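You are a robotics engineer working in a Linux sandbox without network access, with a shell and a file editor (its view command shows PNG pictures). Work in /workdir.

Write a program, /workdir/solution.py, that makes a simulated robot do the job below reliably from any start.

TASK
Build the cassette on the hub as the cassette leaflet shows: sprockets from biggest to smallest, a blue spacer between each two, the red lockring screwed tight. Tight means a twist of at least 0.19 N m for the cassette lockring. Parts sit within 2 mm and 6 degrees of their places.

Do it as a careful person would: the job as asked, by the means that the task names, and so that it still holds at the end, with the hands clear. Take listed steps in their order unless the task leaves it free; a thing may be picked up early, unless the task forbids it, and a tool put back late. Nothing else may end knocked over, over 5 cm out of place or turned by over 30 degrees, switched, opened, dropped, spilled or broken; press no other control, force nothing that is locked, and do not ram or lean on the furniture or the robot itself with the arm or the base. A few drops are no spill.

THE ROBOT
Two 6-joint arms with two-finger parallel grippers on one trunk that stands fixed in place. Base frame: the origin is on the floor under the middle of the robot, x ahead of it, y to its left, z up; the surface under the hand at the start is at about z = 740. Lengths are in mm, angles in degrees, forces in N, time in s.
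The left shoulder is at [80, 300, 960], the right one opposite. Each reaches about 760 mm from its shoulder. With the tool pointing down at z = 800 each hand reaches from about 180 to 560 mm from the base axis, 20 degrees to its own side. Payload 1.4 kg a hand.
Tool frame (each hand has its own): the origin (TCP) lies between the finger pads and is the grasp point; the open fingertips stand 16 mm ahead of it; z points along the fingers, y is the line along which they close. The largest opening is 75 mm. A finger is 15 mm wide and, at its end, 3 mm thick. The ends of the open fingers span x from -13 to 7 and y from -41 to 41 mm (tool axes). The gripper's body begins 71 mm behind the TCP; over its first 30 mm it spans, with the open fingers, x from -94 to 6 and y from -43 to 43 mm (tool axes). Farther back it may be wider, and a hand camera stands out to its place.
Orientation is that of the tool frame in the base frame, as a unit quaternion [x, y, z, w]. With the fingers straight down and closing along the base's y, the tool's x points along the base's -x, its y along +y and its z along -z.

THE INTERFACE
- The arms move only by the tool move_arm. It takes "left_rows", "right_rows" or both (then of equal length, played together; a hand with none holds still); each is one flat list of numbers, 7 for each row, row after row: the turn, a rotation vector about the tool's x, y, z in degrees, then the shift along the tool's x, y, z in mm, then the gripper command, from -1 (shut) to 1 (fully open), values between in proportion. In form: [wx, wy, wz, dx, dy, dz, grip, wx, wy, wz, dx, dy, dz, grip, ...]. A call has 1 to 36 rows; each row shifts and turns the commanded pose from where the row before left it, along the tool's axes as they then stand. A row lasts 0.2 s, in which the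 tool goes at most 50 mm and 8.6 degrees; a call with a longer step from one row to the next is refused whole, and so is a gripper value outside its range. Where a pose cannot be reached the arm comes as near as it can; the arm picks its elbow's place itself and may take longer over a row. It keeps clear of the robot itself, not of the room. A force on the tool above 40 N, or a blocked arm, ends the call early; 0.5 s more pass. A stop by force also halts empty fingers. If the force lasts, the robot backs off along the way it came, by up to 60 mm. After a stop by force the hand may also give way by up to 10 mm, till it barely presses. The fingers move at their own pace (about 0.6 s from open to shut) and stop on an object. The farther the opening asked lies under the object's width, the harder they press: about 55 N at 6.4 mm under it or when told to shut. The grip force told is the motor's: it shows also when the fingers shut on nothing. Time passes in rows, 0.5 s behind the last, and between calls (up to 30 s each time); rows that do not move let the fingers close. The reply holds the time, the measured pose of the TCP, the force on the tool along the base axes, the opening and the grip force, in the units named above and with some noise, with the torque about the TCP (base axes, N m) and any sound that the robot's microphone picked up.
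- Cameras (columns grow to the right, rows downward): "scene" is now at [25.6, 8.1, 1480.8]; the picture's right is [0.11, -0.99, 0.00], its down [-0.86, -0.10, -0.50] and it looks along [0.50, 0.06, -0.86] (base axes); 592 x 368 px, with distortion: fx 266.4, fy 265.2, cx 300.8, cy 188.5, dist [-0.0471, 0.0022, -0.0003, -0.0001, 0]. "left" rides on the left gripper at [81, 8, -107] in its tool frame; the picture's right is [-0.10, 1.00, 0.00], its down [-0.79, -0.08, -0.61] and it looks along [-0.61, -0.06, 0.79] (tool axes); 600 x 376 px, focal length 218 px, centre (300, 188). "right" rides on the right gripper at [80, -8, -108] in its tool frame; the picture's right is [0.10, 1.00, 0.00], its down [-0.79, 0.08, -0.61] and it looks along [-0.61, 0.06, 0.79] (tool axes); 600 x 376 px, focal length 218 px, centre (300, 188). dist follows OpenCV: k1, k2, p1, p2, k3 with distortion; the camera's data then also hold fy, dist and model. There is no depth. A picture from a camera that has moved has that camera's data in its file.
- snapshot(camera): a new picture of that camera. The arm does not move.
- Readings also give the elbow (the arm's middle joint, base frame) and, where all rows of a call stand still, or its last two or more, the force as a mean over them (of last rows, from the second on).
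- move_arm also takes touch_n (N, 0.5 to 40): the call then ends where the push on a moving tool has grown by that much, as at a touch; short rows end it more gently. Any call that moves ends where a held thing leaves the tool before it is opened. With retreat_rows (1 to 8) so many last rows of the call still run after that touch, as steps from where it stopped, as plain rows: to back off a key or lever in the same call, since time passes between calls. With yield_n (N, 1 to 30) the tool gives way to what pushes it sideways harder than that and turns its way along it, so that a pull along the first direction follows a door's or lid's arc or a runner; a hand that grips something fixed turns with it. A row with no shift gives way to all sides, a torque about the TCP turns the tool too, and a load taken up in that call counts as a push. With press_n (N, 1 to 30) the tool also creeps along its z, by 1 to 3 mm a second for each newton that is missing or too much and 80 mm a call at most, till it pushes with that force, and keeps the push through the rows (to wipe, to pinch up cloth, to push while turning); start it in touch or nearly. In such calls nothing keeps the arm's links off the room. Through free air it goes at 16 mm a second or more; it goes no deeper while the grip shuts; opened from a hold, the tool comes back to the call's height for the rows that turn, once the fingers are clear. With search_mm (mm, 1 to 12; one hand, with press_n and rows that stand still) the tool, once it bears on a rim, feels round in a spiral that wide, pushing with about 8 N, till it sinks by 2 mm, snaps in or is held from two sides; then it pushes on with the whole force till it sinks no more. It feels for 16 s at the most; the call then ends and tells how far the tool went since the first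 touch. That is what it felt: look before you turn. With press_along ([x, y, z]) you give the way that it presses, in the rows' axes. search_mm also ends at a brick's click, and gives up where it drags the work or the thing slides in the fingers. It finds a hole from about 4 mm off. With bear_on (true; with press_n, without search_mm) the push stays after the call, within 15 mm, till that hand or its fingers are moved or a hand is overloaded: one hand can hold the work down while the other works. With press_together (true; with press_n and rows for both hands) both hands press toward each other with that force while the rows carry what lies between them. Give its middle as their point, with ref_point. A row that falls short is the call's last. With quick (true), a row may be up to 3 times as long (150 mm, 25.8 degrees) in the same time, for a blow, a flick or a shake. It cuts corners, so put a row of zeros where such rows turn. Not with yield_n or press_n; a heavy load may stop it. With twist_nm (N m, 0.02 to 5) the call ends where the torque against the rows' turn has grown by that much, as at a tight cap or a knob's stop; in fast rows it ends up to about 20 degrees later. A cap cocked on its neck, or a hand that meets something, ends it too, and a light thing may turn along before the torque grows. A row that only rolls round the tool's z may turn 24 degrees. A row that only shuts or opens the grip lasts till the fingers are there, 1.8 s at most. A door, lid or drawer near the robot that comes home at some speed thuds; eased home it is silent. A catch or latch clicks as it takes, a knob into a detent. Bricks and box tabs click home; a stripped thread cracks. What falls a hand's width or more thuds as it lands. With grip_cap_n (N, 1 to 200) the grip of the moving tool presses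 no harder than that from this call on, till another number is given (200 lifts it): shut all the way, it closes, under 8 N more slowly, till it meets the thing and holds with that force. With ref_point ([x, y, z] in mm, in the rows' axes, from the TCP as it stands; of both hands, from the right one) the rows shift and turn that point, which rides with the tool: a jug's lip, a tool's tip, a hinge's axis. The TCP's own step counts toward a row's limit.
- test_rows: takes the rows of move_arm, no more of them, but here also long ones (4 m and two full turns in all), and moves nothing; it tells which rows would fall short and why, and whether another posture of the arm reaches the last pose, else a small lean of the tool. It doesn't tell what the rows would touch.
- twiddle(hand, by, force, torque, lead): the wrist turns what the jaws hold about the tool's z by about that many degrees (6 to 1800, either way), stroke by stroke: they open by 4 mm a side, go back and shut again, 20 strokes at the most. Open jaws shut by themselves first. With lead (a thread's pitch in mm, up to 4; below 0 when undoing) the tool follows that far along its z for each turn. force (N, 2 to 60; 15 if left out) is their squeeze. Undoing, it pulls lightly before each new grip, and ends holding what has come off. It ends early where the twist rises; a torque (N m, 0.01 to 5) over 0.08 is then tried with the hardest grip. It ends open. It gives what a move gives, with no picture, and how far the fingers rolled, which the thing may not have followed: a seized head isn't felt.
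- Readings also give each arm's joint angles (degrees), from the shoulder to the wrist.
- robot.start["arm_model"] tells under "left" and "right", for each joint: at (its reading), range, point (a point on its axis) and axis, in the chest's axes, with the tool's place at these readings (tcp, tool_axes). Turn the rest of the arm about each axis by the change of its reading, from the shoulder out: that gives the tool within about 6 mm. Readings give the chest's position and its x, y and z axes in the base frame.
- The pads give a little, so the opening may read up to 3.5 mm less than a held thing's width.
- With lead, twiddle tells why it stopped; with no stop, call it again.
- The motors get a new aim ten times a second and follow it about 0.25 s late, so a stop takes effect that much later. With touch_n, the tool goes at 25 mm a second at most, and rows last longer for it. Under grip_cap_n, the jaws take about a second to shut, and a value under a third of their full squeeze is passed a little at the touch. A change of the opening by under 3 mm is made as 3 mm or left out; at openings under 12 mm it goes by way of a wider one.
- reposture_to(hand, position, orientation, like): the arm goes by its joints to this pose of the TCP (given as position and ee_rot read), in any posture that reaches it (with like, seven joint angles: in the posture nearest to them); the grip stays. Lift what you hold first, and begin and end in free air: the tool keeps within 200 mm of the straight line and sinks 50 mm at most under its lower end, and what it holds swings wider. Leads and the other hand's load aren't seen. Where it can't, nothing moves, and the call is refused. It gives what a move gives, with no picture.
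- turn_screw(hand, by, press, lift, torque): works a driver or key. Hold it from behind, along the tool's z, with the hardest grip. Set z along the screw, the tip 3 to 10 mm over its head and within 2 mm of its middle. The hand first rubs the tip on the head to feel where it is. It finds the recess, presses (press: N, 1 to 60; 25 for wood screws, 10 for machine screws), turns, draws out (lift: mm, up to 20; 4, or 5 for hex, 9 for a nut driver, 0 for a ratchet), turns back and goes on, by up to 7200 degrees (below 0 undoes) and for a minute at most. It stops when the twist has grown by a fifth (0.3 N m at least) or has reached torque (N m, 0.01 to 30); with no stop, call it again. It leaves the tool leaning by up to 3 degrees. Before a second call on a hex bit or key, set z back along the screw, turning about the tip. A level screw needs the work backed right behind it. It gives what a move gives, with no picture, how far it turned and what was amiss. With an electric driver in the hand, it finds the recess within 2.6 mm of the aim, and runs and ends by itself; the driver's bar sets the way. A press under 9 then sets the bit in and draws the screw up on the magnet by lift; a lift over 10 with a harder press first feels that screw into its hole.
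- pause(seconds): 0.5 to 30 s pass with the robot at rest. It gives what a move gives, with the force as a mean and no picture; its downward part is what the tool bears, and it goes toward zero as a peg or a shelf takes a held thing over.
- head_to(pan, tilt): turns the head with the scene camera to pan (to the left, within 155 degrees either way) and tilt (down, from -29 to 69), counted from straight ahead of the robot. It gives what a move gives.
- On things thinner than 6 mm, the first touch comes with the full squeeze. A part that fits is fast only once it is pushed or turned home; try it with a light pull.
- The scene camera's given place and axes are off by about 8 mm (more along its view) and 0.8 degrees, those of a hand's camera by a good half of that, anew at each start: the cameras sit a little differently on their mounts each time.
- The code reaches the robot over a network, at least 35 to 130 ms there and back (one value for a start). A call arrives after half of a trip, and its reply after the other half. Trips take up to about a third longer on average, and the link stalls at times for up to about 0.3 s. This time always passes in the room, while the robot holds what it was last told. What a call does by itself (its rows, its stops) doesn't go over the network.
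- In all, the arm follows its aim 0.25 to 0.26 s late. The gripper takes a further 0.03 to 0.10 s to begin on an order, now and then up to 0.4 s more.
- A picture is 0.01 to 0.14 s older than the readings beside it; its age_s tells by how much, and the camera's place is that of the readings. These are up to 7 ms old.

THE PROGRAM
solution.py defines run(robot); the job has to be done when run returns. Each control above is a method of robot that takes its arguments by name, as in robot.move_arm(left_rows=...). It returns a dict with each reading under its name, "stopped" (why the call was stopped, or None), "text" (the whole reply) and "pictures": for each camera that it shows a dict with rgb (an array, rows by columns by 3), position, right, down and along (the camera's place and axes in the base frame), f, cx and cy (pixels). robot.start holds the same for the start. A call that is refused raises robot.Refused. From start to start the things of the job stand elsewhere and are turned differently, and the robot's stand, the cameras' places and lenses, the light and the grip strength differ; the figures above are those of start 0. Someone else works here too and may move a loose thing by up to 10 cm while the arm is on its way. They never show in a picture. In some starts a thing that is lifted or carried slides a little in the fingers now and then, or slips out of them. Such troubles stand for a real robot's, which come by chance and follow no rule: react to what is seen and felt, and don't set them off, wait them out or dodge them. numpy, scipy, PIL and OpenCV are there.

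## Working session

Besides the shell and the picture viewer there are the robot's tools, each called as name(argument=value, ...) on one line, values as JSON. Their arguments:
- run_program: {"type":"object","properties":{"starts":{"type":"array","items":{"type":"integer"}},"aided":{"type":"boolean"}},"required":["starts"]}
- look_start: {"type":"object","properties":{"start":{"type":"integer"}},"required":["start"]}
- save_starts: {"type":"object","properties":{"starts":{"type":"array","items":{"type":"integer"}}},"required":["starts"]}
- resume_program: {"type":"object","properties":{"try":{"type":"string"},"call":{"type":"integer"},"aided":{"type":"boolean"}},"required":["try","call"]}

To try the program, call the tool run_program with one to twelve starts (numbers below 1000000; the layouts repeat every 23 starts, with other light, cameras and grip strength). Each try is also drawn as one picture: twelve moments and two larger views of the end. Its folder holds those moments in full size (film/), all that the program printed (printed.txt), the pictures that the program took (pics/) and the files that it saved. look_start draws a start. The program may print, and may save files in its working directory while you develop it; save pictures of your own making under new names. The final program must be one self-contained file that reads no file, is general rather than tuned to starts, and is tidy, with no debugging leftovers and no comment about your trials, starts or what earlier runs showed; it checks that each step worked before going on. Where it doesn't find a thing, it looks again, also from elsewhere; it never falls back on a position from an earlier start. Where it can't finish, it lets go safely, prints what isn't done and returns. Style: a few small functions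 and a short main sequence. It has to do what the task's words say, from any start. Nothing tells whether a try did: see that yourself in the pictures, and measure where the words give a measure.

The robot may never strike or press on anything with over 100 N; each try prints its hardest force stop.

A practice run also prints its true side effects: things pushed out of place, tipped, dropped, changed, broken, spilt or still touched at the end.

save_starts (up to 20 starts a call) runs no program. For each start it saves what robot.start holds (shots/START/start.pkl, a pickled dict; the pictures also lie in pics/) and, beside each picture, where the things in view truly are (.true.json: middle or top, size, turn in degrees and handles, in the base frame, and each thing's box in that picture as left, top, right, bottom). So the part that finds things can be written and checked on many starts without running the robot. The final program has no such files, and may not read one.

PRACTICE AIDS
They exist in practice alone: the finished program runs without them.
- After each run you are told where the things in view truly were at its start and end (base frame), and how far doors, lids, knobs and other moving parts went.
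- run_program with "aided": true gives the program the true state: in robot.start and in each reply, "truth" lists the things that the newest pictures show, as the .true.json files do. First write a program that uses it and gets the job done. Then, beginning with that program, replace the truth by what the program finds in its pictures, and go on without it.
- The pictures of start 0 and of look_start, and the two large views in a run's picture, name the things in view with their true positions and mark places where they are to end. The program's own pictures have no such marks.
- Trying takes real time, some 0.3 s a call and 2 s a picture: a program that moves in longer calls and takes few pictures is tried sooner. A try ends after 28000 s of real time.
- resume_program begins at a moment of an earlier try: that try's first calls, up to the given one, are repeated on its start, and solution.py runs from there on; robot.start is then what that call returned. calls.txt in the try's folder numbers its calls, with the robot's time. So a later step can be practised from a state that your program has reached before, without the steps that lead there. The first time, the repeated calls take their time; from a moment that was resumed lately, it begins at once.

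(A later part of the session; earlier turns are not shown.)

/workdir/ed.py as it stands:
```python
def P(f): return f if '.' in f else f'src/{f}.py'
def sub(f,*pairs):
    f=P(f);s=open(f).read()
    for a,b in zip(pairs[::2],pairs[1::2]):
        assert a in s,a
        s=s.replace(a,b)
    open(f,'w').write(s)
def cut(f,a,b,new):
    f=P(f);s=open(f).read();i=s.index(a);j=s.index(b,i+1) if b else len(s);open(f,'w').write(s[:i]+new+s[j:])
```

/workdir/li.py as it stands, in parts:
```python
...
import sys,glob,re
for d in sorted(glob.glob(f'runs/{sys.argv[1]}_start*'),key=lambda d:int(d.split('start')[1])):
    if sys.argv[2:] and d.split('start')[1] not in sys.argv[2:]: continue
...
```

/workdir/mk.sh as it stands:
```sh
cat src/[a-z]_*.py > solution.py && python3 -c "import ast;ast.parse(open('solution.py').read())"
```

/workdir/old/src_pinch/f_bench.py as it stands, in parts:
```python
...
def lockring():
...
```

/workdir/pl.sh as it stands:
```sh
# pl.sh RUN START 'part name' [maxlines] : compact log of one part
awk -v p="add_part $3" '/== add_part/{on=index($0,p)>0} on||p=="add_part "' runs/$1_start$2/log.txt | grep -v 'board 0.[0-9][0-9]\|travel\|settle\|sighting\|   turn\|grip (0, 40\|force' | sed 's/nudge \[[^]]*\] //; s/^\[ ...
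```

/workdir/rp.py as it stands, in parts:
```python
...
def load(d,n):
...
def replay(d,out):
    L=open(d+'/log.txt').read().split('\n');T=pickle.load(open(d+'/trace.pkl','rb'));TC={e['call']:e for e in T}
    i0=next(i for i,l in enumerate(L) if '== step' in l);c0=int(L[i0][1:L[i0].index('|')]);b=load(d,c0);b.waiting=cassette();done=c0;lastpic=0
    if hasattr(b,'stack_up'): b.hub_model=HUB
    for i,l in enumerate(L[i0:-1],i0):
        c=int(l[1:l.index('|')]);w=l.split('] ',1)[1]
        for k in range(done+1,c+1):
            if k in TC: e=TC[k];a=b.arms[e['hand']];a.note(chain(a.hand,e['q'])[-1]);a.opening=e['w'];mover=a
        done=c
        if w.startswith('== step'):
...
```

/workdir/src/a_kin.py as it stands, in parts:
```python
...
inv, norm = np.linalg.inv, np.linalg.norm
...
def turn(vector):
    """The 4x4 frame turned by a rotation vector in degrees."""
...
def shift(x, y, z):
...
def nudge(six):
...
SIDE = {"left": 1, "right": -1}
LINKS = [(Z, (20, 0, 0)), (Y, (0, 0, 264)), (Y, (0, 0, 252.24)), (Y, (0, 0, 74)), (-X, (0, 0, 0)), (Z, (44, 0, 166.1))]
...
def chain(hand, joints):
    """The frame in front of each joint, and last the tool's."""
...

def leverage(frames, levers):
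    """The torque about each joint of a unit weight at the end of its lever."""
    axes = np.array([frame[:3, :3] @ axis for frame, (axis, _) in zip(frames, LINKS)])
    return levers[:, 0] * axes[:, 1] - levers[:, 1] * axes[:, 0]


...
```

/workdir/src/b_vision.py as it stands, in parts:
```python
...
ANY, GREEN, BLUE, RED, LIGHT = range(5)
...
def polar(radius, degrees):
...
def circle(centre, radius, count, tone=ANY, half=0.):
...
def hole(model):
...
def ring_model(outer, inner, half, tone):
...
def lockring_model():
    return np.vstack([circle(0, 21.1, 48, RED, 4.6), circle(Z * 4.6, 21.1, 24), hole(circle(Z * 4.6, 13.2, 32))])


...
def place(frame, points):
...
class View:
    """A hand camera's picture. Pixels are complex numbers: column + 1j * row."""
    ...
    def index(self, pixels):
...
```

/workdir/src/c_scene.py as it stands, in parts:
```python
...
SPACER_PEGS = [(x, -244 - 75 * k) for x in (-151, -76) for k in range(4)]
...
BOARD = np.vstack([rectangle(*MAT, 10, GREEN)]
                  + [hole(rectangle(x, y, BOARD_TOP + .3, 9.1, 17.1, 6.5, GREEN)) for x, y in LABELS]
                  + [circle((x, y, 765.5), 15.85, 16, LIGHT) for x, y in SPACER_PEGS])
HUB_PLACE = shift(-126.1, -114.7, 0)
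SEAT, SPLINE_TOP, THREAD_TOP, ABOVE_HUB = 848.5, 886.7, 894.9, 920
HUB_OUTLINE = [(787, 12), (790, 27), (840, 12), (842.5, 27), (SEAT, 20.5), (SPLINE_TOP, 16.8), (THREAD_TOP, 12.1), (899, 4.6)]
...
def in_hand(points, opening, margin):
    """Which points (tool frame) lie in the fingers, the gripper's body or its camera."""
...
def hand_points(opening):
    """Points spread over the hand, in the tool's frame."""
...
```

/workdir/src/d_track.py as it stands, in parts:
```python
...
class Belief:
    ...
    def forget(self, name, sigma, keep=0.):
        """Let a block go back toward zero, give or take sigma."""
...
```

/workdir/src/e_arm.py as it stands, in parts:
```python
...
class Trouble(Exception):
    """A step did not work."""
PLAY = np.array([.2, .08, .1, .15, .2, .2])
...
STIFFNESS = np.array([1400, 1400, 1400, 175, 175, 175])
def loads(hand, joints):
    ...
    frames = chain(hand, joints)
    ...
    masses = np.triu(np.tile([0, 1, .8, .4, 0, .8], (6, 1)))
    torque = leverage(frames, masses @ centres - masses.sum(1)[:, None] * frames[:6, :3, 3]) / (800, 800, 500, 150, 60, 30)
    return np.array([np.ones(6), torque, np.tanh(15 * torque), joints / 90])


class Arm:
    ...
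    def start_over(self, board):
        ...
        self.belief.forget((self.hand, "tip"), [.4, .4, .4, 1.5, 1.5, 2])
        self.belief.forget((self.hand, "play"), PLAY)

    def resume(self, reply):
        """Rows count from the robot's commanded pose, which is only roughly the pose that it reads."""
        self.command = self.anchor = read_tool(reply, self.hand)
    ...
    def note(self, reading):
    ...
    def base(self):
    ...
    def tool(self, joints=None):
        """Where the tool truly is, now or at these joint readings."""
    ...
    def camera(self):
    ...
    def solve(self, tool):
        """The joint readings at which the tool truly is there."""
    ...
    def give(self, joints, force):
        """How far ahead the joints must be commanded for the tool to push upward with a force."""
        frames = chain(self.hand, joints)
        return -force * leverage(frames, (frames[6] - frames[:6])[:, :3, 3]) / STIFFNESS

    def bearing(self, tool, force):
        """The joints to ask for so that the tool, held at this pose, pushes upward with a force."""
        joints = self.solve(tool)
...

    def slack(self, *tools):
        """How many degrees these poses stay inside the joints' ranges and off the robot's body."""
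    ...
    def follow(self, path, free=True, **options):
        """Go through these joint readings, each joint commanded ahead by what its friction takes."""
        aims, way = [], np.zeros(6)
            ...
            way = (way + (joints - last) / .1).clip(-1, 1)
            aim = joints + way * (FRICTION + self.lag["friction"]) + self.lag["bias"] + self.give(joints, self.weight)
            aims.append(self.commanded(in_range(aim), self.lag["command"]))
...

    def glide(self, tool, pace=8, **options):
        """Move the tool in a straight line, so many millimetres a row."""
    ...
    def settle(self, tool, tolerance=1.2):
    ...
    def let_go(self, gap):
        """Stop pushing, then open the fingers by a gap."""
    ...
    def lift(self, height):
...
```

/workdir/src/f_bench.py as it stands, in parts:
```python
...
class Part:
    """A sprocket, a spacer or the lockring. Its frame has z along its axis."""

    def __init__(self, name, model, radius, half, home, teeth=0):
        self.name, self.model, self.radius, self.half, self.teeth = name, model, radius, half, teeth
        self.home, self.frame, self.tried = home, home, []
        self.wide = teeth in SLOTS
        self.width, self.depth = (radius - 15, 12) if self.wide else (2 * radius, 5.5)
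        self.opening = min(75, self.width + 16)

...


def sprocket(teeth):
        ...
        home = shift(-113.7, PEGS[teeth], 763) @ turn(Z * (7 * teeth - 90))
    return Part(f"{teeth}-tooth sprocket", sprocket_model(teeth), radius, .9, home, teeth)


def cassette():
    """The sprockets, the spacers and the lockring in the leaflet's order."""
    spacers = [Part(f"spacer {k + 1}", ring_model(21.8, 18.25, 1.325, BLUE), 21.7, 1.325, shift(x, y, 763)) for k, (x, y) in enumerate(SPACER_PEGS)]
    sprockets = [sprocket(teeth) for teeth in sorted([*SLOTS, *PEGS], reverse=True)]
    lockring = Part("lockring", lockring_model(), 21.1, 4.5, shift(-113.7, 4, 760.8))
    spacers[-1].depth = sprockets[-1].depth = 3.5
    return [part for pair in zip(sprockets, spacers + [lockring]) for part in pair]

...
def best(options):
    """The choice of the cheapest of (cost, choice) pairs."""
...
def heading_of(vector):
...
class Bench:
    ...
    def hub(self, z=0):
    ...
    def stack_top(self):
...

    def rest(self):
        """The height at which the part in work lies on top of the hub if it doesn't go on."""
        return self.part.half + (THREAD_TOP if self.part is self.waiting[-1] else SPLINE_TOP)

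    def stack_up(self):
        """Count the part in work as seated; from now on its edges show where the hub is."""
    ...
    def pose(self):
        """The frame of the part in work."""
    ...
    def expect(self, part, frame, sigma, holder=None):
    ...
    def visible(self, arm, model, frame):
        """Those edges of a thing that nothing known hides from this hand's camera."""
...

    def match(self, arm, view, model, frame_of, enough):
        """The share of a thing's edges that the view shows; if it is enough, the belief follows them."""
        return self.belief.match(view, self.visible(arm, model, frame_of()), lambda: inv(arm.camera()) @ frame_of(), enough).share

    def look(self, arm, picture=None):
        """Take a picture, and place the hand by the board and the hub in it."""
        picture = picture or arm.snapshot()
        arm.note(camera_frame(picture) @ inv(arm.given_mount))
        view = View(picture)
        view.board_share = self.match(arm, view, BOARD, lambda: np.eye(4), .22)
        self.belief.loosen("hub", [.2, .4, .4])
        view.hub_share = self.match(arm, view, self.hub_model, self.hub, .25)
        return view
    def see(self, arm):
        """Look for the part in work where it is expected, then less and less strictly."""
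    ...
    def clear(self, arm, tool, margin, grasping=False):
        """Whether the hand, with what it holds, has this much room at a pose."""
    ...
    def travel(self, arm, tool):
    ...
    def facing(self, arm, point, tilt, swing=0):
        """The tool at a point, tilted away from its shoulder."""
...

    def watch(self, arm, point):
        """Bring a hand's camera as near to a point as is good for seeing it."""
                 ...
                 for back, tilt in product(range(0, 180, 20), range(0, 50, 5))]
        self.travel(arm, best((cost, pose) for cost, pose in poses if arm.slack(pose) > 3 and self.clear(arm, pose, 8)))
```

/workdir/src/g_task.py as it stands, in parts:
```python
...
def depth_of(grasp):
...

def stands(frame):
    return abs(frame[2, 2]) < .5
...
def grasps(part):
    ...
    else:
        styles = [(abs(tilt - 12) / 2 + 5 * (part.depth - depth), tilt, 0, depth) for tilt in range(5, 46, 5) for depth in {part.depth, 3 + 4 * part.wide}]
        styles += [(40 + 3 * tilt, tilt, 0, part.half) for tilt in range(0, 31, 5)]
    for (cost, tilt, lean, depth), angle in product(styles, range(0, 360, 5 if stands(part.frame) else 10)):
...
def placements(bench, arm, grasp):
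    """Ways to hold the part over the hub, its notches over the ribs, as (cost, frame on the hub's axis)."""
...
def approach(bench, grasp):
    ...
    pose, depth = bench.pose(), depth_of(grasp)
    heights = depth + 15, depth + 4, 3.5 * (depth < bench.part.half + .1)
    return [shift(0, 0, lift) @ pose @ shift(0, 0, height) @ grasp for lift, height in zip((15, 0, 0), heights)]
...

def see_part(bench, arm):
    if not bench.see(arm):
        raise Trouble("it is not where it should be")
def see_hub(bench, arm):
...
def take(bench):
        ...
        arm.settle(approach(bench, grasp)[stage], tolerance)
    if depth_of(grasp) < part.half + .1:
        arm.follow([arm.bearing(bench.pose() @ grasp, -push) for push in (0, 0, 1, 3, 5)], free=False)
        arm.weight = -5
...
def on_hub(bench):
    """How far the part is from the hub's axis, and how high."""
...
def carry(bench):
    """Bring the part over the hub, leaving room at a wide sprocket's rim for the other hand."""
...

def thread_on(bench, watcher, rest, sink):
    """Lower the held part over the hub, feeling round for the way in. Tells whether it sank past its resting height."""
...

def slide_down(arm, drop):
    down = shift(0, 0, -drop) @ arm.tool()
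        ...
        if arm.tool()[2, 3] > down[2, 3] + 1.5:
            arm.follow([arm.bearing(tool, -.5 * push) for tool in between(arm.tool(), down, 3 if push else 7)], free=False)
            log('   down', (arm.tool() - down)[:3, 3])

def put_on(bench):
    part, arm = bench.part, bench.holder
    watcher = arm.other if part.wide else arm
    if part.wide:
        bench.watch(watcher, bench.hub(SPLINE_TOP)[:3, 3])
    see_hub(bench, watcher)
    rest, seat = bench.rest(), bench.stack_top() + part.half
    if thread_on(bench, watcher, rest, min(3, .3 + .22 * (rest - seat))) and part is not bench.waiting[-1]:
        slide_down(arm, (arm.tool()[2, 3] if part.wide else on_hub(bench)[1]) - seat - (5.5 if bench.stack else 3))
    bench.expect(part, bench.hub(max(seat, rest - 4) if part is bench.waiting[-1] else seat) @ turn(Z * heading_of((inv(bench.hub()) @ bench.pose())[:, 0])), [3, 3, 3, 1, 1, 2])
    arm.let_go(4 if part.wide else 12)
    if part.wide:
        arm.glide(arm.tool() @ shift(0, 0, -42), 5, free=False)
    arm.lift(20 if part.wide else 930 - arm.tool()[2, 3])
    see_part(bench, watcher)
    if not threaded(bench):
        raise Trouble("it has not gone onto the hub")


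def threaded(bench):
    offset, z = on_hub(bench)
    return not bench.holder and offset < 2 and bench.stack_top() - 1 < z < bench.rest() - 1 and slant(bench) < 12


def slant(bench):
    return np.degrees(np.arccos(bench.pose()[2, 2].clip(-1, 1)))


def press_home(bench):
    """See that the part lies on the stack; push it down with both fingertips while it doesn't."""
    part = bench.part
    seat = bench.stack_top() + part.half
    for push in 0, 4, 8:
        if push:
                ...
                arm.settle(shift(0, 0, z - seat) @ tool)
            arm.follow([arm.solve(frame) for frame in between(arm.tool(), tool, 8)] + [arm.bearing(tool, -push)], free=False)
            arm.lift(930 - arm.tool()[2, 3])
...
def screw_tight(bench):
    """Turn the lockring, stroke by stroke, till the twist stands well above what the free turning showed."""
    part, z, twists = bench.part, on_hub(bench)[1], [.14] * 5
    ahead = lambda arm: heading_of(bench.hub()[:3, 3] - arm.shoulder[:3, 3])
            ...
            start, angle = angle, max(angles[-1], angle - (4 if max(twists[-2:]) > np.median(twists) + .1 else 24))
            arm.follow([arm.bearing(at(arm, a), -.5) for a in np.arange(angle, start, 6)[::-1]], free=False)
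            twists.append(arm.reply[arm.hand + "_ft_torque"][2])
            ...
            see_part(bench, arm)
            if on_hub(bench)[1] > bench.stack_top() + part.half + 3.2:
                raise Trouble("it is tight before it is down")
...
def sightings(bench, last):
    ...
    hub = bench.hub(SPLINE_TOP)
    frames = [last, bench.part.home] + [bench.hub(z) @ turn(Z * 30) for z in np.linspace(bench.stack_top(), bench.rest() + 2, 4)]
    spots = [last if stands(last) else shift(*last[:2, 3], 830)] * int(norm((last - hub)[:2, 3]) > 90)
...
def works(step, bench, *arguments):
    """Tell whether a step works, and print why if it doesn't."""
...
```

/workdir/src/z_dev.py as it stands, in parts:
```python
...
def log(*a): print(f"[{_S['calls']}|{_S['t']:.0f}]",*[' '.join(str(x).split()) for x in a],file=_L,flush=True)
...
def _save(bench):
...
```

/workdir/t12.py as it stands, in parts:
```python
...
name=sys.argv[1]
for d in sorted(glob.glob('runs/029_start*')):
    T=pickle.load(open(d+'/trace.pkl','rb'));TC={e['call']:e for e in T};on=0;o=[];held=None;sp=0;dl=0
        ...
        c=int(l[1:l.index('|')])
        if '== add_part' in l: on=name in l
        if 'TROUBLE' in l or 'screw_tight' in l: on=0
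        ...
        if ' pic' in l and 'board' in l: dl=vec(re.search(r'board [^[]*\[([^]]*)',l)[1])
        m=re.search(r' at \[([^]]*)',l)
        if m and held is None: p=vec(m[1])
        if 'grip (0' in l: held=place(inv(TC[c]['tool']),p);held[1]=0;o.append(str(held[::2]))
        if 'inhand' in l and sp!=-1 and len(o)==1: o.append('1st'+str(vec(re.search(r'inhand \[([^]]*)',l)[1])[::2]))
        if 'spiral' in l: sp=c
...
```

View /workdir/v/a.png

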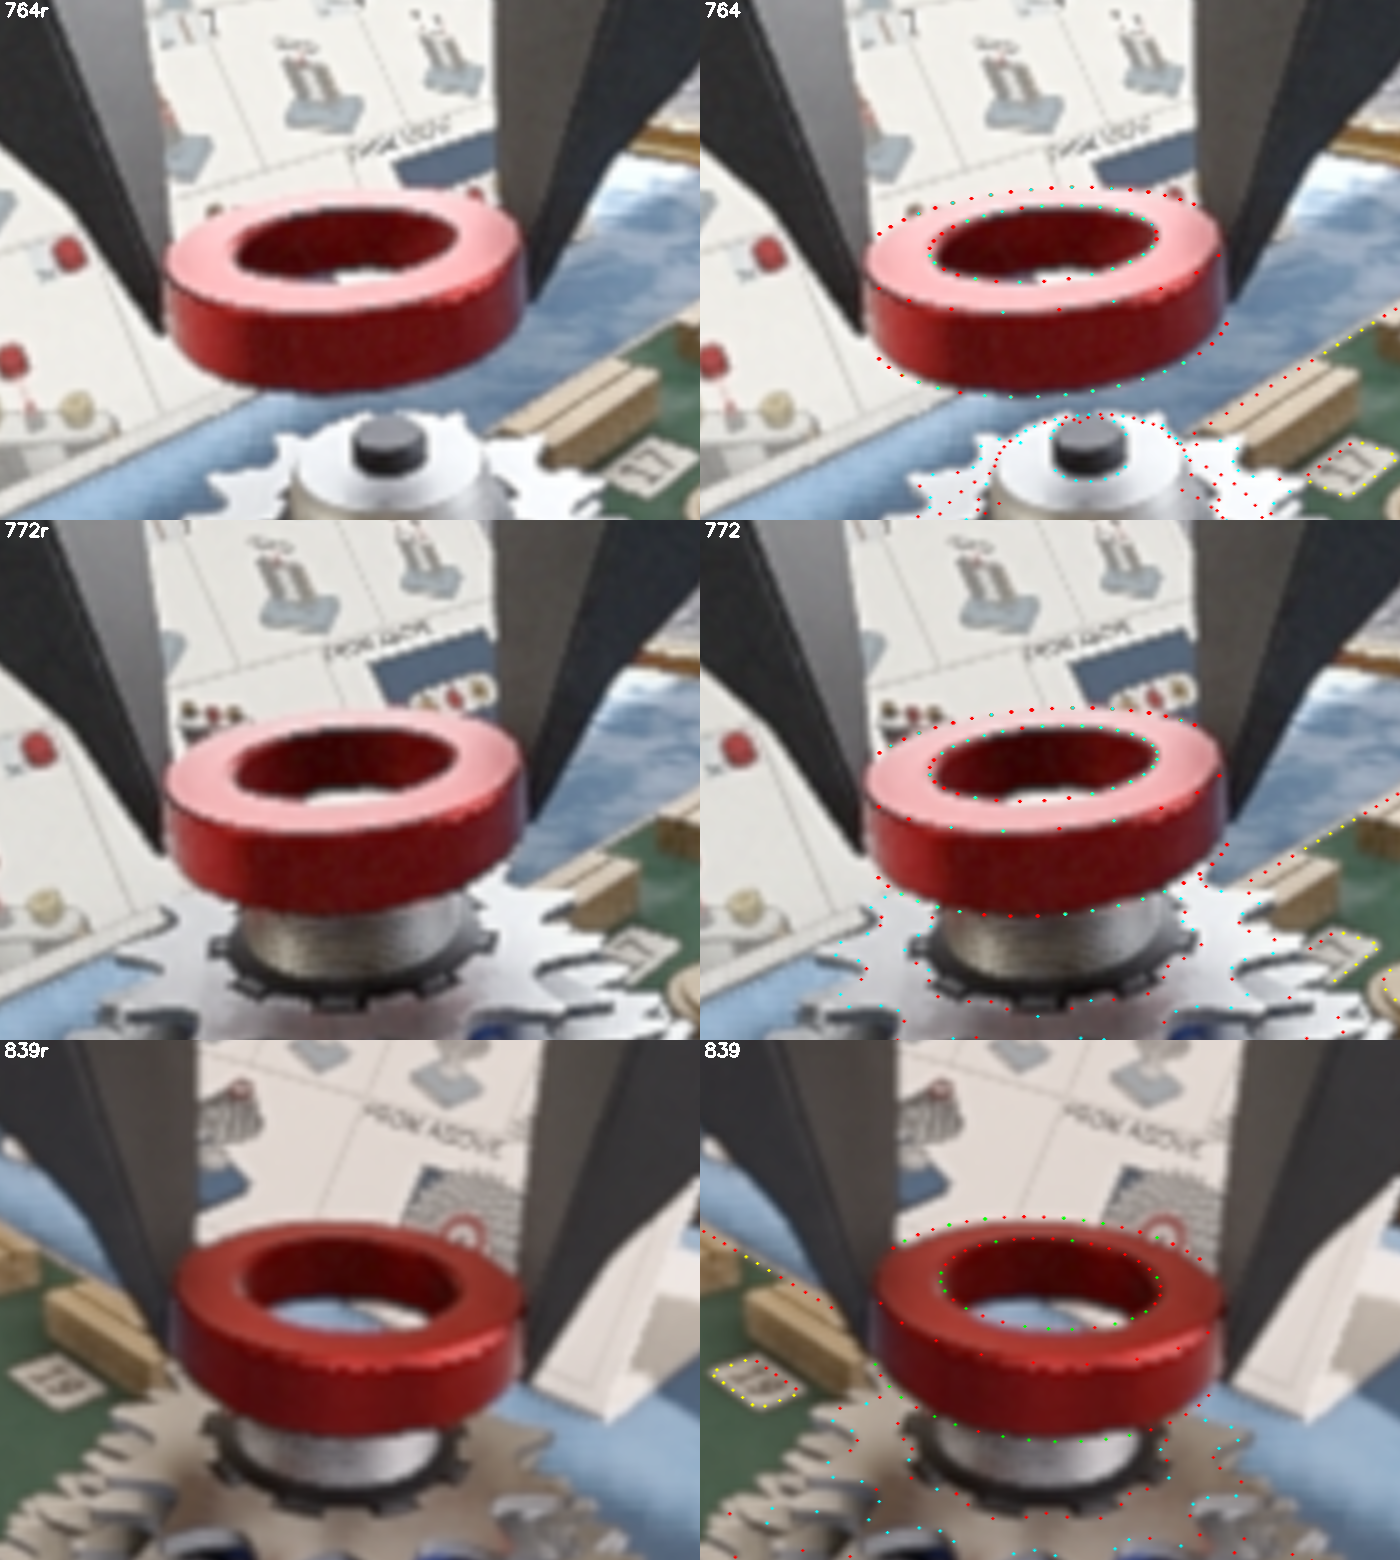

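```bash
cd /workdir && cat > t13.py <<'E'
# t13.py RUN : actual grip depth (tip under the part's middle) for flat parts
from rp import *
np.set_printoptions(precision=1)
vec=lambda s:np.array(s.split(),float)
A=[]
for d in sorted(glob.glob(f'runs/{sys.argv[1]}_start*')):
    T=pickle.load(open(d+'/trace.pkl','rb'));TC={e['call']:e for e in T};o=[];st=0
    for l in open(d+'/log.txt'):
        c=int(l[1:l.index('|')])
        if '== add_part' in l: name=l.split('add_part ')[1].strip();st=0 if name[:2] in('28','25','23','21','19','17') else 1
        if st==1 and ' plan ' in l: nom=float(re.search(r'depth (\S+)',l)[1]);tilt=-vec(re.search(r'\[([^]]*)\] depth',l)[1].split('[')[-1])[0];hand=l.split()[2][0]
        m=re.search(r' at \[([^]]*)',l)
        if st==1 and m: p=vec(m[1])
        if st==1 and 'grip (0' in l: g=TC[c]['tool'];d0=p[2]-place(g,np.array([6,0,16]))[2];st=2
        if st==2 and 'put_on' in l: st=3
        if st==3 and 'inhand' in l:
            h=vec(re.search(r'inhand \[([^]]*)',l)[1]);d1=(g[:3,:3]@(h-[6,0,16]))[2];st=0
            o.append('%s%s%.0f:%.1f/%.1f'%(name[:2] if 'tooth' in name else name[0]+name[-1],hand,tilt,d0-nom,d1-nom));A.append((d0-nom,d1-nom,tilt))
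    print(d[-2:],' '.join(o))
A=np.array(A);print(A.mean(0),A.std(0),np.corrcoef(A.T)[0],(A[:,1]-A[:,0]).std())
E
python3 t13.py 029
```

```text
23 s1r20:-0.7/-0.4 s2r25:-0.0/0.3 s3r25:1.0/0.5 s4r25:0.1/0.2 s5r25:-0.7/-0.5 s6r25:-0.7/-0.8 15l15:0.3/1.3 s7r25:-1.1/-1.0 14l15:0.4/1.2 s8r25:-0.1/0.4 13l15:-0.3/0.3 lgl35:0.0/2.3
24 s1r20:-0.9/-0.4 s2r20:0.1/-0.2 s3r20:-0.1/0.3 s4r20:1.3/0.3 s5r20:-2.2/-1.2 s6r20:-1.4/-1.0 15l15:0.3/0.3 s7r20:0.8/1.3 14l15:0.4/0.3 s8r20:0.4/0.8 13l15:0.0/0.2 lgl35:-1.0/-0.1
25 s1r15:-0.1/-0.2 s2r15:-0.2/-0.8 s3r15:-0.4/-0.6 s4r15:0.1/-0.3 s5r15:0.1/0.4 s6r15:-0.3/-0.9 15l30:0.0/-0.1 s7r15:-0.3/-0.7 14l30:0.6/0.8 s8r15:0.2/-0.4 13l30:0.1/0.4 lgl35:-0.1/0.7
26 s1r30:-1.6/-1.1 s2r30:0.3/0.2 s3r30:-0.5/-0.5 s4r30:0.3/0.3 s5r30:0.2/0.2 s6r30:-0.8/0.1 15l15:0.6/0.7 s7r30:-1.0/-0.4 14l15:0.3/0.9 s8r30:-0.4/-0.5 13l15:-0.2/-0.0 lgl15:-0.3/1.5
27 s1r15:0.4/0.3 s2r15:0.4/-0.3 s3r15:1.3/0.2 s4r15:0.2/0.7 s5r15:-1.8/-1.3 s6r15:1.3/0.8 15l20:-0.4/-0.6 s7r15:1.4/1.0 14l20:0.2/0.2 s8r15:1.1/0.1 13l20:0.2/0.5 lgl35:0.3/0.8
28 s1r30:-1.0/0.2 s2r20:-1.0/-0.8 s3r20:-0.6/-0.7 s4r20:-0.5/0.3 s5r20:-0.7/0.1 s6r20:-0.6/-0.9 15l20:0.2/0.1 s7r20:-0.5/-0.0 14l20:-0.7/-0.7 s8r20:0.9/0.4 13l20:0.1/0.2 lgl35:-0.1/1.6
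29 s1r10:0.1/0.7 s2r10:-0.5/-0.3 s3r10:0.5/0.7 s4r10:0.3/-0.3 s5r10:-0.8/-0.2 s6r10:0.9/0.9 15l25:0.7/0.6 s7r10:0.2/0.7 14l25:0.4/-0.0 s8r10:-0.7/-1.3 13l25:-0.0/-0.1 lgl35:0.1/1.1
30 s1r20:-0.7/-1.2 s2r20:0.3/0.0 s3r20:0.1/-0.3 s4r20:-0.9/-1.9 s5r20:0.8/0.5 s6r20:0.2/0.1 15l35:-0.5/-0.4 s7r20:-0.3/-0.0 14l35:-0.2/-0.6 s8r20:-0.9/-1.1 13l35:-0.2/-0.2 lgl40:0.1/0.4
31 s1r25:-0.3/0.6 s2r25:0.1/0.2 s3r25:-1.0/-0.1 s4r25:-0.5/-0.3 s5r25:-0.8/-0.1 s6r25:-0.7/-0.3 15l15:0.2/0.3 s7r25:-0.7/0.0 14l15:-0.1/-0.1 s8r25:-0.7/-0.0 13l15:-0.9/-1.0 lgl35:-0.1/0.3
32 s1r30:-1.3/-1.4 s2r30:0.8/1.2 s3r30:-0.9/-0.7 s4r30:-0.1/-0.3 s5r30:-1.0/-1.4 s6r30:-0.7/-0.3 15l20:0.0/0.1 s7r30:-1.1/-1.3 14l20:0.1/0.5 s8r30:-0.5/0.1 13l20:0.1/0.4 lgl35:-0.9/0.8
33 s1r15:-0.8/-0.6 s2r15:-0.1/-0.1 s3r15:0.1/-1.2 s4r15:0.6/0.7 s5r15:0.5/-0.4 s6r15:0.1/0.6 15l20:0.1/-0.1 s7r15:-0.3/-1.1 14l20:1.0/0.7 s8r15:-0.9/-0.8 13l20:1.1/0.7 lgl35:-0.9/-0.2
36 s1l10:-1.0/-0.6 s2r25:-0.9/-0.9 s3r20:-0.4/-0.4 s4r25:-0.2/-0.5 s5r25:-0.4/-0.2 s6r25:-0.5/0.2 15l10:-0.4/-1.2 s7r25:-0.8/0.2 14l10:-0.0/0.2 s8r25:-0.0/1.4 13l10:0.8/0.7 lgl5:-0.3/3.7
[-0.2  0.  21.4] [0.6 0.8 7.3] [ 1.   0.6 -0.2] 0.6604858085607676
```

```bash
cd /workdir && python3 - <<'E'
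from ed import *
sub('a_kin','''def leverage(frames, levers):
    """The torque about each joint of a unit weight at the end of its lever."""
    axes = np.array([frame[:3, :3] @ axis for frame, (axis, _) in zip(frames, LINKS)])
    return levers[:, 0] * axes[:, 1] - levers[:, 1] * axes[:, 0]
''','''def leverage(frames, levers, force):
    """The torque about each joint of a force at the end of its lever."""
    axes = np.array([frame[:3, :3] @ axis for frame, (axis, _) in zip(frames, LINKS)])
    return (np.cross(levers, force) * axes).sum(1)
''')
sub('e_arm','frames[:6, :3, 3]) / (800','frames[:6, :3, 3], -Z) / (800',
'''to push upward with a force."""
        frames = chain(self.hand, joints)
        return -force * leverage(frames, (frames[6] - frames[:6])[:, :3, 3]) / STIFFNESS''','''to push with a force."""
        frames = self.base() @ chain(self.hand, joints)
        return leverage(frames, (frames[6] - frames[:6])[:, :3, 3], force) / STIFFNESS''',
'pushes upward with a force','pushes with a force','self.give(joints, self.weight)','self.give(joints, self.weight * Z)')
sub('b_vision','circle(0, 21.1, 48, RED, 4.6), circle(Z * 4.6, 21.1, 24), hole(circle(Z * 4.6, 13.2, 32))','circle(0, 21.4, 48, RED, 4.65), circle(Z * 4.65, 21.4, 24), hole(circle(Z * 4.65, 13.4, 32))')
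sub('c_scene','SEAT, SPLINE_TOP, THREAD_TOP, ABOVE_HUB = 848.5, 886.7, 894.9, 920','SEAT, RIB_TOP, SPLINE_TOP, RING_HOME, THREAD_TOP, ABOVE_HUB = 848.5, 885, 886.7, 892.1, 894.9, 920')
sub('f_bench','''    """A sprocket, a spacer or the lockring. Its frame has z along its axis."""

    def __init__(self, name, model, radius, half, home, teeth=0):
        self.name, self.model, self.radius, self.half, self.teeth = name, model, radius, half, teeth
''','''    """A sprocket, a spacer or the lockring. Its frame has z along its axis.

    If it misses its way onto the hub, it rests on a ledge there."""

    def __init__(self, name, model, radius, half, home, ledge, teeth=0):
        self.name, self.model, self.radius, self.half, self.teeth = name, model, radius, half, teeth
        self.rest = ledge + half
''','radius, .9, home, teeth)','radius, .9, home, SPLINE_TOP, teeth)',
'''    spacers = [Part(f"spacer {k + 1}", ring_model(21.8, 18.25, 1.325, BLUE), 21.7, 1.325, shift(x, y, 763)) for k, (x, y) in enumerate(SPACER_PEGS)]''',
'''    spacers = [Part(f"spacer {k + 1}", ring_model(21.8, 18.25, 1.325, BLUE), 21.7, 1.325, shift(x, y, 763), RIB_TOP)
               for k, (x, y) in enumerate(SPACER_PEGS)]''',
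'shift(-113.7, 4, 760.8))','shift(-113.7, 4, 760.8), THREAD_TOP)',
'spacers[-1].depth = sprockets[-1].depth = 3.5','spacers[-1].depth, sprockets[-1].depth = 2.5, 3.5',
'''    def rest(self):
        """The height at which the part in work lies on top of the hub if it doesn't go on."""
        return self.part.half + (THREAD_TOP if self.part is self.waiting[-1] else SPLINE_TOP)

''','',
'''    def match(self, arm, view, model, frame_of, enough):
        """The share of a thing's edges that the view shows; if it is enough, the belief follows them."""
        return self.belief.match(view, self.visible(arm, model, frame_of()), lambda: inv(arm.camera()) @ frame_of(), enough).share
''','''    def match(self, arm, view, model, frame_of, enough):
        """The share of a thing's edges that the view shows; if it is enough, the belief follows them.

        Only its size tells how far away a small thing is, and each camera misjudges that a little."""
        def seen():
            frame = inv(arm.camera()) @ frame_of()
            frame[:3, 3] *= 1 + self.belief[arm.hand, "size"] @ doubt
            return frame

        doubt = (0, 0) if model is BOARD else (.005, 0) if model is self.hub_model else (0, .004 if self.part.teeth else .011)
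        return self.belief.match(view, self.visible(arm, model, frame_of()), seen, enough).share
''',
'''        view = View(picture)
        view.board_share''','''        view = View(picture)
        self.belief.forget((arm.hand, "size"), [1, 1], .9)
        view.board_share''',
'''    def watch(self, arm, point):''','''    def watch(self, arm, point, margin=8):''','self.clear(arm, pose, 8)))','self.clear(arm, pose, margin)))')
sub('e_arm','''        self.belief.forget((self.hand, "play"), PLAY)

''','''        self.belief.forget((self.hand, "play"), PLAY)
        self.belief.forget((self.hand, "size"), [1, 1])

''')
sub('g_task','''        styles += [(40 + 3 * tilt, tilt, 0, part.half) for tilt in range(0, 31, 5)]''','''        styles += [(40 + 3 * tilt, tilt, 0, min(2, part.half)) for tilt in range(0, 31, 5)]''',
'for depth in {part.depth, 3 + 4 * part.wide}]','\n                  for depth in {part.depth, min(part.depth, 3 + 4 * part.wide)}]',
'for tilt in range(5, 46, 5) \n','for tilt in range(5, 46, 5)\n',
'''def stands(frame):''','''def shallow(grasp):
    """Whether the fingertips have to rest on what lies under the part."""
    return depth_of(grasp) < 1.5


def stands(frame):''',
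'3.5 * (depth < bench.part.half + .1)','3.5 * shallow(grasp)',
'''    if depth_of(grasp) < part.half + .1:
        arm.follow([arm.bearing(bench.pose() @ grasp, -push) for''','''    if shallow(grasp):
        arm.follow([arm.bearing(bench.pose() @ grasp, -push * Z) for''',
'''def see_part(bench, arm):
    if not bench.see(arm):''','''def see_part(bench, *arms):
    if not any([bench.see(arm) for arm in arms]):''',
'arm.bearing(tool, -.5 * push)','arm.bearing(tool, -.5 * push * Z)','[arm.bearing(tool, -push)]','[arm.bearing(tool, -push * Z)]','arm.bearing(at(arm, a), -.5)','arm.bearing(at(arm, a), -.5 * Z)',
'bench.rest() + 2, 4)','bench.part.rest + 2, 4)',
'[.14] * 5','[.14] * 5 + [.3]','> bench.stack_top() + part.half + 3.2:','> RING_HOME + 2.2:')
cut('g_task','def thread_on(','def slide_down','''def spiral(reach):
    """Steps that feel round for the way onto the hub, as (nudge of the part from where it rests, push)."""
    for t in np.linspace(0, 1, int(6 + 4 * reach)):
        size = reach * np.sin(np.pi * t ** 1.5)
        yield np.r_[Z * size * np.sin(9 * t), polar(size, (400 + 150 * reach) * t) - .5 * Z], -(.7 + t ** 3) * Z


def hook(ahead, reach):
    """Steps in which a spacer's near side dips past the ribs' tips and is pushed against them, which centres it."""
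    side = np.cross(ahead, Z)
    for t in np.linspace(0, 1, 14):
        tilt, back, push = (np.interp(t, (.1, .4, .6, 1), values) for values in ((8, 8, 8, 0), (2, 0, 0, 0), (0, .8, .8, .3)))
        yield np.r_[side * tilt, -back * ahead - (.7 + t) * Z], reach * push * (ahead + .4 * np.sin(14 * t) * side) - (.7 + t ** 3) * Z


def thread_on(bench, eyes, sink):
    """Lower the held part over the hub and feel for the way in, till it has sunk past its resting height."""
    part, arm = bench.part, bench.holder
    frame = best(placements(bench, arm, inv(bench.pose()) @ arm.tool()))
    at = lambda z, step=np.zeros(6): bench.hub(part.rest + z) @ nudge(step) @ frame @ inv(bench.pose()) @ arm.tool()
    for attempt, reach in enumerate((2, 2.5, 3.5, 4.5)):
        steps = list(hook(polar(1, heading_of(-at(0)[:, 0])), reach) if "spacer" in part.name else spiral(reach))
        first = steps[0][0] * (1, 1, 1, 1, 1, 0)
        for z, tolerance in (max(0, THREAD_TOP - part.rest) + 7, 1.5), (5, 1), (4, 1.2):
            if on_hub(bench)[1] > part.rest + z or z < 6:
                see_part(bench, *eyes)
                arm.settle(at(z, first), tolerance)
        path = [arm.solve(at(z, first)) for z in (2, 1, 0)] + [arm.bearing(at(0, step), push) for step, push in steps]
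        arm.follow(path + [arm.bearing(at(-2), -2.5 * Z)], free=False)
        log('   spiral')
        see_part(bench, *eyes)
        offset, z = on_hub(bench)
        if z < part.rest - 3.5 or z < part.rest - sink and offset < 2:
            log('   force', arm.reply[arm.hand + '_gripper_force'], 'attempts', attempt + 1)
            return
    raise Trouble("it doesn't go onto the hub")


''')
cut('g_task','def put_on(','def slant','''def put_on(bench):
    """Slide the held part onto the hub and let it go. The other hand watches from the side."""
    part, arm = bench.part, bench.holder
    eyes, seat = [arm] * (not part.wide) + [arm.other], bench.stack_top() + part.half
    bench.watch(arm.other, bench.hub(SPLINE_TOP)[:3, 3], 8 if part.wide else 30)
    see_hub(bench, eyes[0])
    thread_on(bench, eyes, min(3, .3 + .22 * (part.rest - seat)))
    if part is bench.waiting[-1]:
        seat = on_hub(bench)[1]
    else:
        slide_down(arm, (arm.tool()[2, 3] if part.wide else on_hub(bench)[1]) - seat - (5.5 if bench.stack else 3))
    expect_on_hub(bench, seat)
    arm.let_go(4 if part.wide else 12)
    if part.wide:
        arm.glide(arm.tool() @ shift(0, 0, -42), 5, free=False)
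    arm.lift(20 if part.wide else 930 - arm.tool()[2, 3])
    see_part(bench, *eyes)
    if not threaded(bench):
        raise Trouble("it has not gone onto the hub")


def expect_on_hub(bench, z):
    bench.expect(bench.part, bench.hub(z) @ turn(Z * heading_of((inv(bench.hub()) @ bench.pose())[:, 0])), [3, 3, 3, 1, 1, 2])


def threaded(bench):
    """Whether the part lies round the hub, with no side of it caught on top."""
    offset, z = on_hub(bench)
    highest = z + 18 * np.sin(np.radians(max(0, slant(bench) - 2)))
    return not bench.holder and offset < 5 and bench.stack_top() - 2 < highest < bench.part.rest - 1.2


''')
E
cat > t14.py <<'E'
from rp import *
np.set_printoptions(precision=0)
for d in sorted(glob.glob('runs/029_start*')):
  o=[]
  for name in('spacer 1','lockring'):
    c=next(int(l[1:l.index('|')]) for l in open(d+'/log.txt') if '== put_on '+name in l)
    b=load(d,c);a=b.holder;w=a.other;got=[]
    w.follow=lambda path,**k:(got.append(len(path)),w.note(chain(w.hand,path[-1])[-1]));w.opening=75
    try: b.watch(w,b.hub(SPLINE_TOP)[:3,3],30)
    except Trouble as e: o.append(str(e));continue
    eye=lambda a:(lambda v:'d%.0f el%.0f az%.0f'%(norm(v),np.degrees(np.arcsin(v[2]/norm(v))),heading_of(-v)))(a.camera()[:3,3]-b.hub(b.part.half+888)[:3,3])
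    t0=a.tool();gap=[]
    for dz in(-65,-40,-28):
        a.note(chain(a.hand,a.solve(shift(0,0,dz)@t0@turn(Y*-8)))[-1]);gap.append(next((m for m in range(0,60,5) if in_hand(place(inv(w.tool())@a.tool(),hand_points(60)),75,m).any()),60))
    o.append(f'{a.hand[0]} {eye(a)} | {eye(w)} rows{got} gap{gap} vis{len(b.visible(w,b.part.model,b.pose()))}/{len(b.part.model)}')
  print(d[-2:],*o,sep='   ')
E
python3 t14.py
```

```text
23   r d145 el31 az35 | d252 el21 az-62 rows[17] gap[30, 30, 30] vis45/88   l d138 el11 az-42 | d322 el39 az60 rows[19] gap[50, 50, 50] vis31/104
24   r d143 el32 az35 | d254 el22 az-60 rows[18] gap[30, 25, 30] vis44/88   l d141 el15 az-42 | d317 el39 az59 rows[19] gap[50, 50, 45] vis32/104
25   r d136 el36 az34 | d242 el23 az-58 rows[19] gap[30, 30, 25] vis39/88   l d129 el14 az-44 | d278 el30 az60 rows[15] gap[40, 45, 45] vis32/104
26   r d134 el20 az52 | d312 el40 az-49 rows[17] gap[55, 50, 45] vis32/88   l d134 el34 az-40 | d308 el34 az66 rows[18] gap[45, 45, 45] vis19/104
27   r d148 el36 az54 | d279 el27 az-58 rows[17] gap[35, 40, 45] vis38/88   l d136 el15 az-44 | d323 el39 az63 rows[19] gap[55, 50, 50] vis31/104
28   r d136 el20 az44 | d242 el22 az-51 rows[15] gap[25, 25, 25] vis44/88   l d124 el11 az-44 | d314 el38 az67 rows[20] gap[55, 50, 55] vis28/104
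29   r d128 el42 az55 | d280 el26 az-57 rows[20] gap[30, 35, 45] vis37/88   l d136 el13 az-43 | d279 el35 az62 rows[17] gap[40, 45, 45] vis30/104
30   r d142 el34 az35 | d289 el31 az-69 rows[19] gap[40, 45, 45] vis39/88   l d141 el10 az-54 | d289 el35 az46 rows[15] gap[45, 45, 40] vis29/104
31   r d140 el22 az33 | d256 el23 az-63 rows[16] gap[25, 30, 30] vis43/88   l d142 el15 az-45 | d287 el34 az59 rows[19] gap[45, 45, 40] vis30/104
32   r d131 el22 az42 | d321 el39 az-56 rows[16] gap[55, 50, 40] vis28/88   l d138 el13 az-42 | d308 el39 az59 rows[19] gap[50, 55, 50] vis28/104
33   r d140 el35 az54 | d316 el34 az-63 rows[19] gap[50, 45, 40] vis33/88   l d141 el13 az-44 | d293 el34 az58 rows[17] gap[45, 45, 40] vis30/104
36   l d141 el41 az-42 | d283 el25 az62 rows[22] gap[35, 35, 40] vis37/88   l d142 el43 az-44 | d287 el29 az62 rows[22] gap[35, 35, 35] vis18/104
```

```bash
cd /workdir && cat > t15.py <<'E'
from rp import *
np.set_printoptions(precision=0)
rng=np.random.default_rng(0)
for d,name in product(sorted(glob.glob('runs/029_start*'))[0:12:3],('spacer 1','lockring')):
    c=next(int(l[1:l.index('|')]) for l in open(d+'/log.txt') if '== put_on '+name in l)
    b=load(d,c);a=b.holder;w=a.other;w.opening=w.asked=75;s=SIDE[w.hand];t0=a.tool()
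    a.note(chain(a.hand,a.solve(shift(0,0,-22)@t0))[-1])
    p=b.pose()[:3,3];R=[];va=a.camera()[:3,3]-p
    for k in range(2500):
        sw,tilt,x,y,z=rng.uniform(-60,70),rng.uniform(0,60),rng.uniform(-200,60),rng.uniform(-160,160),rng.uniform(-60,100)
        f=b.facing(w,p,tilt,s*sw);h=heading_of(-f[:,0]);f=shift(*place(turn(Z*h),np.array([x,s*y,z])))@f
        cam=f@w.mount;q=place(inv(cam),p)
        if q[2]<0 or abs(q[0]/q[2])>1.05 or abs(q[1]/q[2])>.6 or norm(q)>300 or w.slack(f)<3 or not b.clear(w,f,25): continue
        w.note(chain(w.hand,w.solve(f))[-1]);v=cam[:3,3]-p
        vis=len(b.visible(w,b.part.model,b.pose()))/len(b.part.model);sn=norm(np.cross(v,va))/norm(v)/norm(va)
        R.append((norm(q)/sn/(vis+.01),sw,tilt,x,y,z,norm(q),100*vis,np.degrees(np.arcsin(sn)),np.degrees(np.arcsin(v[2]/norm(v)))))
    print(d[-2:],name,len(R));[print('  ',np.array(r)) for r in sorted(R)[:4]]
E
echo 'cost swing tilt x y z dist vis angle elev'; python3 t15.py
```

```text
cost swing tilt x y z dist vis angle elev
23 spacer 1 248
   [314.  10.  43. -30. 156. -55. 229.  77.  69.  -9.]
   [ 324.  -56.   58.  -54. -134.   -9.  229.   70.   82.   -6.]
   [336. -27.  58. -85.  17.  21. 218.  66.  77.   2.]
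   [345.   2.  54. -70. 101.   4. 228.  66.  81.  -0.]
23 lockring 240
   [410. -40.  51. -25. 124.  62. 220.  78.  43.  18.]
   [419. -20.  33. -11. 135.  26. 214.  63.  52.  20.]
   [419.  61.  48. -13. 147. -36. 218.  55.  69.  -6.]
   [421.  23.  60. -45. 146. -45. 247.  59.  79. -14.]
26 spacer 1 297
   [ 307.   -4.   57. -107.  -32.  -33.  238.   77.   82.  -10.]
   [ 316.  -18.   50. -108.  -20.  -54.  238.   75.   82.  -11.]
   [318.  33.  21. -24. 138. -54. 191.  59.  88.   4.]
   [ 333.  -46.   56.  -61. -160.  -17.  245.   73.   88.   -5.]
26 lockring 224
   [ 389.  -18.   58.  -36. -148.  -36.  224.   58.   79.  -12.]
   [430.  51.  59. -88.  88.  11. 235.  59.  67.  -1.]
   [ 434.  -20.   55. -113.    6.  -48.  248.   61.   68.  -13.]
   [ 440.   23.   60. -118. -158.  -55.  299.   76.   62.  -14.]
29 spacer 1 210
   [ 341.  -54.   58.  -21. -128.   29.  196.   57.   84.    6.]
   [ 377.    1.   60. -114.   34.  -21.  252.   67.   79.   -8.]
   [383. -27.  59. -84. -72.  24. 225.  58.  86.   3.]
   [392.  17.  55. -65. 119.  12. 234.  59.  82.   3.]
29 lockring 354
   [355. -28.  51.  -7. 138.  72. 208.  78.  48.  23.]
   [ 357.  -53.   59.  -54. -119.  -15.  210.   60.   76.   -7.]
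   [ 391.   -6.   48. -108.   16.  -45.  232.   59.   84.   -8.]
   [408. -32.  33. -44. 112.  62. 223.  64.  56.  28.]
32 spacer 1 233
   [283.  39.  57. -22. 158. -38. 232.  81.  90. -12.]
   [ 293.  -56.   59.  -59. -157.  -18.  247.   84.   83.   -8.]
   [ 322.  -15.   57. -120.  -17.  -54.  262.   81.   85.  -14.]
   [ 338.   -7.   57. -136.   -6.  -22.  272.   80.   88.   -7.]
32 lockring 300
   [407.  38.  50. -38. 159. -26. 231.  56.  89.  -5.]
   [411.  60.  51.   4. 137. -60. 193.  47.  78. -17.]
   [ 426.  -10.   60. -128.   10.  -19.  253.   59.   85.   -8.]
   [ 427.  -13.   58. -152.   -8.  -56.  282.   65.   84.  -13.]
```

```bash
cd /workdir && cat > src/z_modes.py <<'E'
def _trials(b):
    w=b.waiting;keep=[1,3,15,17];b.waiting=[w[i] for i in keep[:-1]]+[p for i,p in enumerate(w) if i not in keep[:-1]]
    for p in [w[i] for i in keep]:
        def go(b):
            log('== add_part',p.name);b.expect(p,p.home,[.5,.5,3,2,2,.3]);take(b);carry(b);a=b.holder;o=a.other;top=b.hub(SPLINE_TOP)[:3,3];_save(b);log('== put_on',p.name)
            for k in range(2):
                if k==0 and p.half>2:
                    s=SIDE[o.hand];o.asked=75
                    P=[(back+abs(t-42),b.facing(o,top+Z*50,t,-25*s)@shift(20,125*s,-20-back)) for back in range(0,100,15) for t in range(25,56,5)]
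                    works(lambda b:b.travel(o,best((c,f) for c,f in P if o.slack(f)>3 and b.clear(o,f,25))),b)
                else: b.watch(o,top-Z*50*(k==1),25)
                see_hub(b,a);works(thread_on,b,[a,o],3)
                a.lift(ABOVE_HUB-on_hub(b)[1])
            put_on(b)
            if p.half<2: press_home(b);b.stack_up()
        if not works(go,b): return
_MODES={'all':_trials}
E
sh mk.sh
```

```text
(no output)
```

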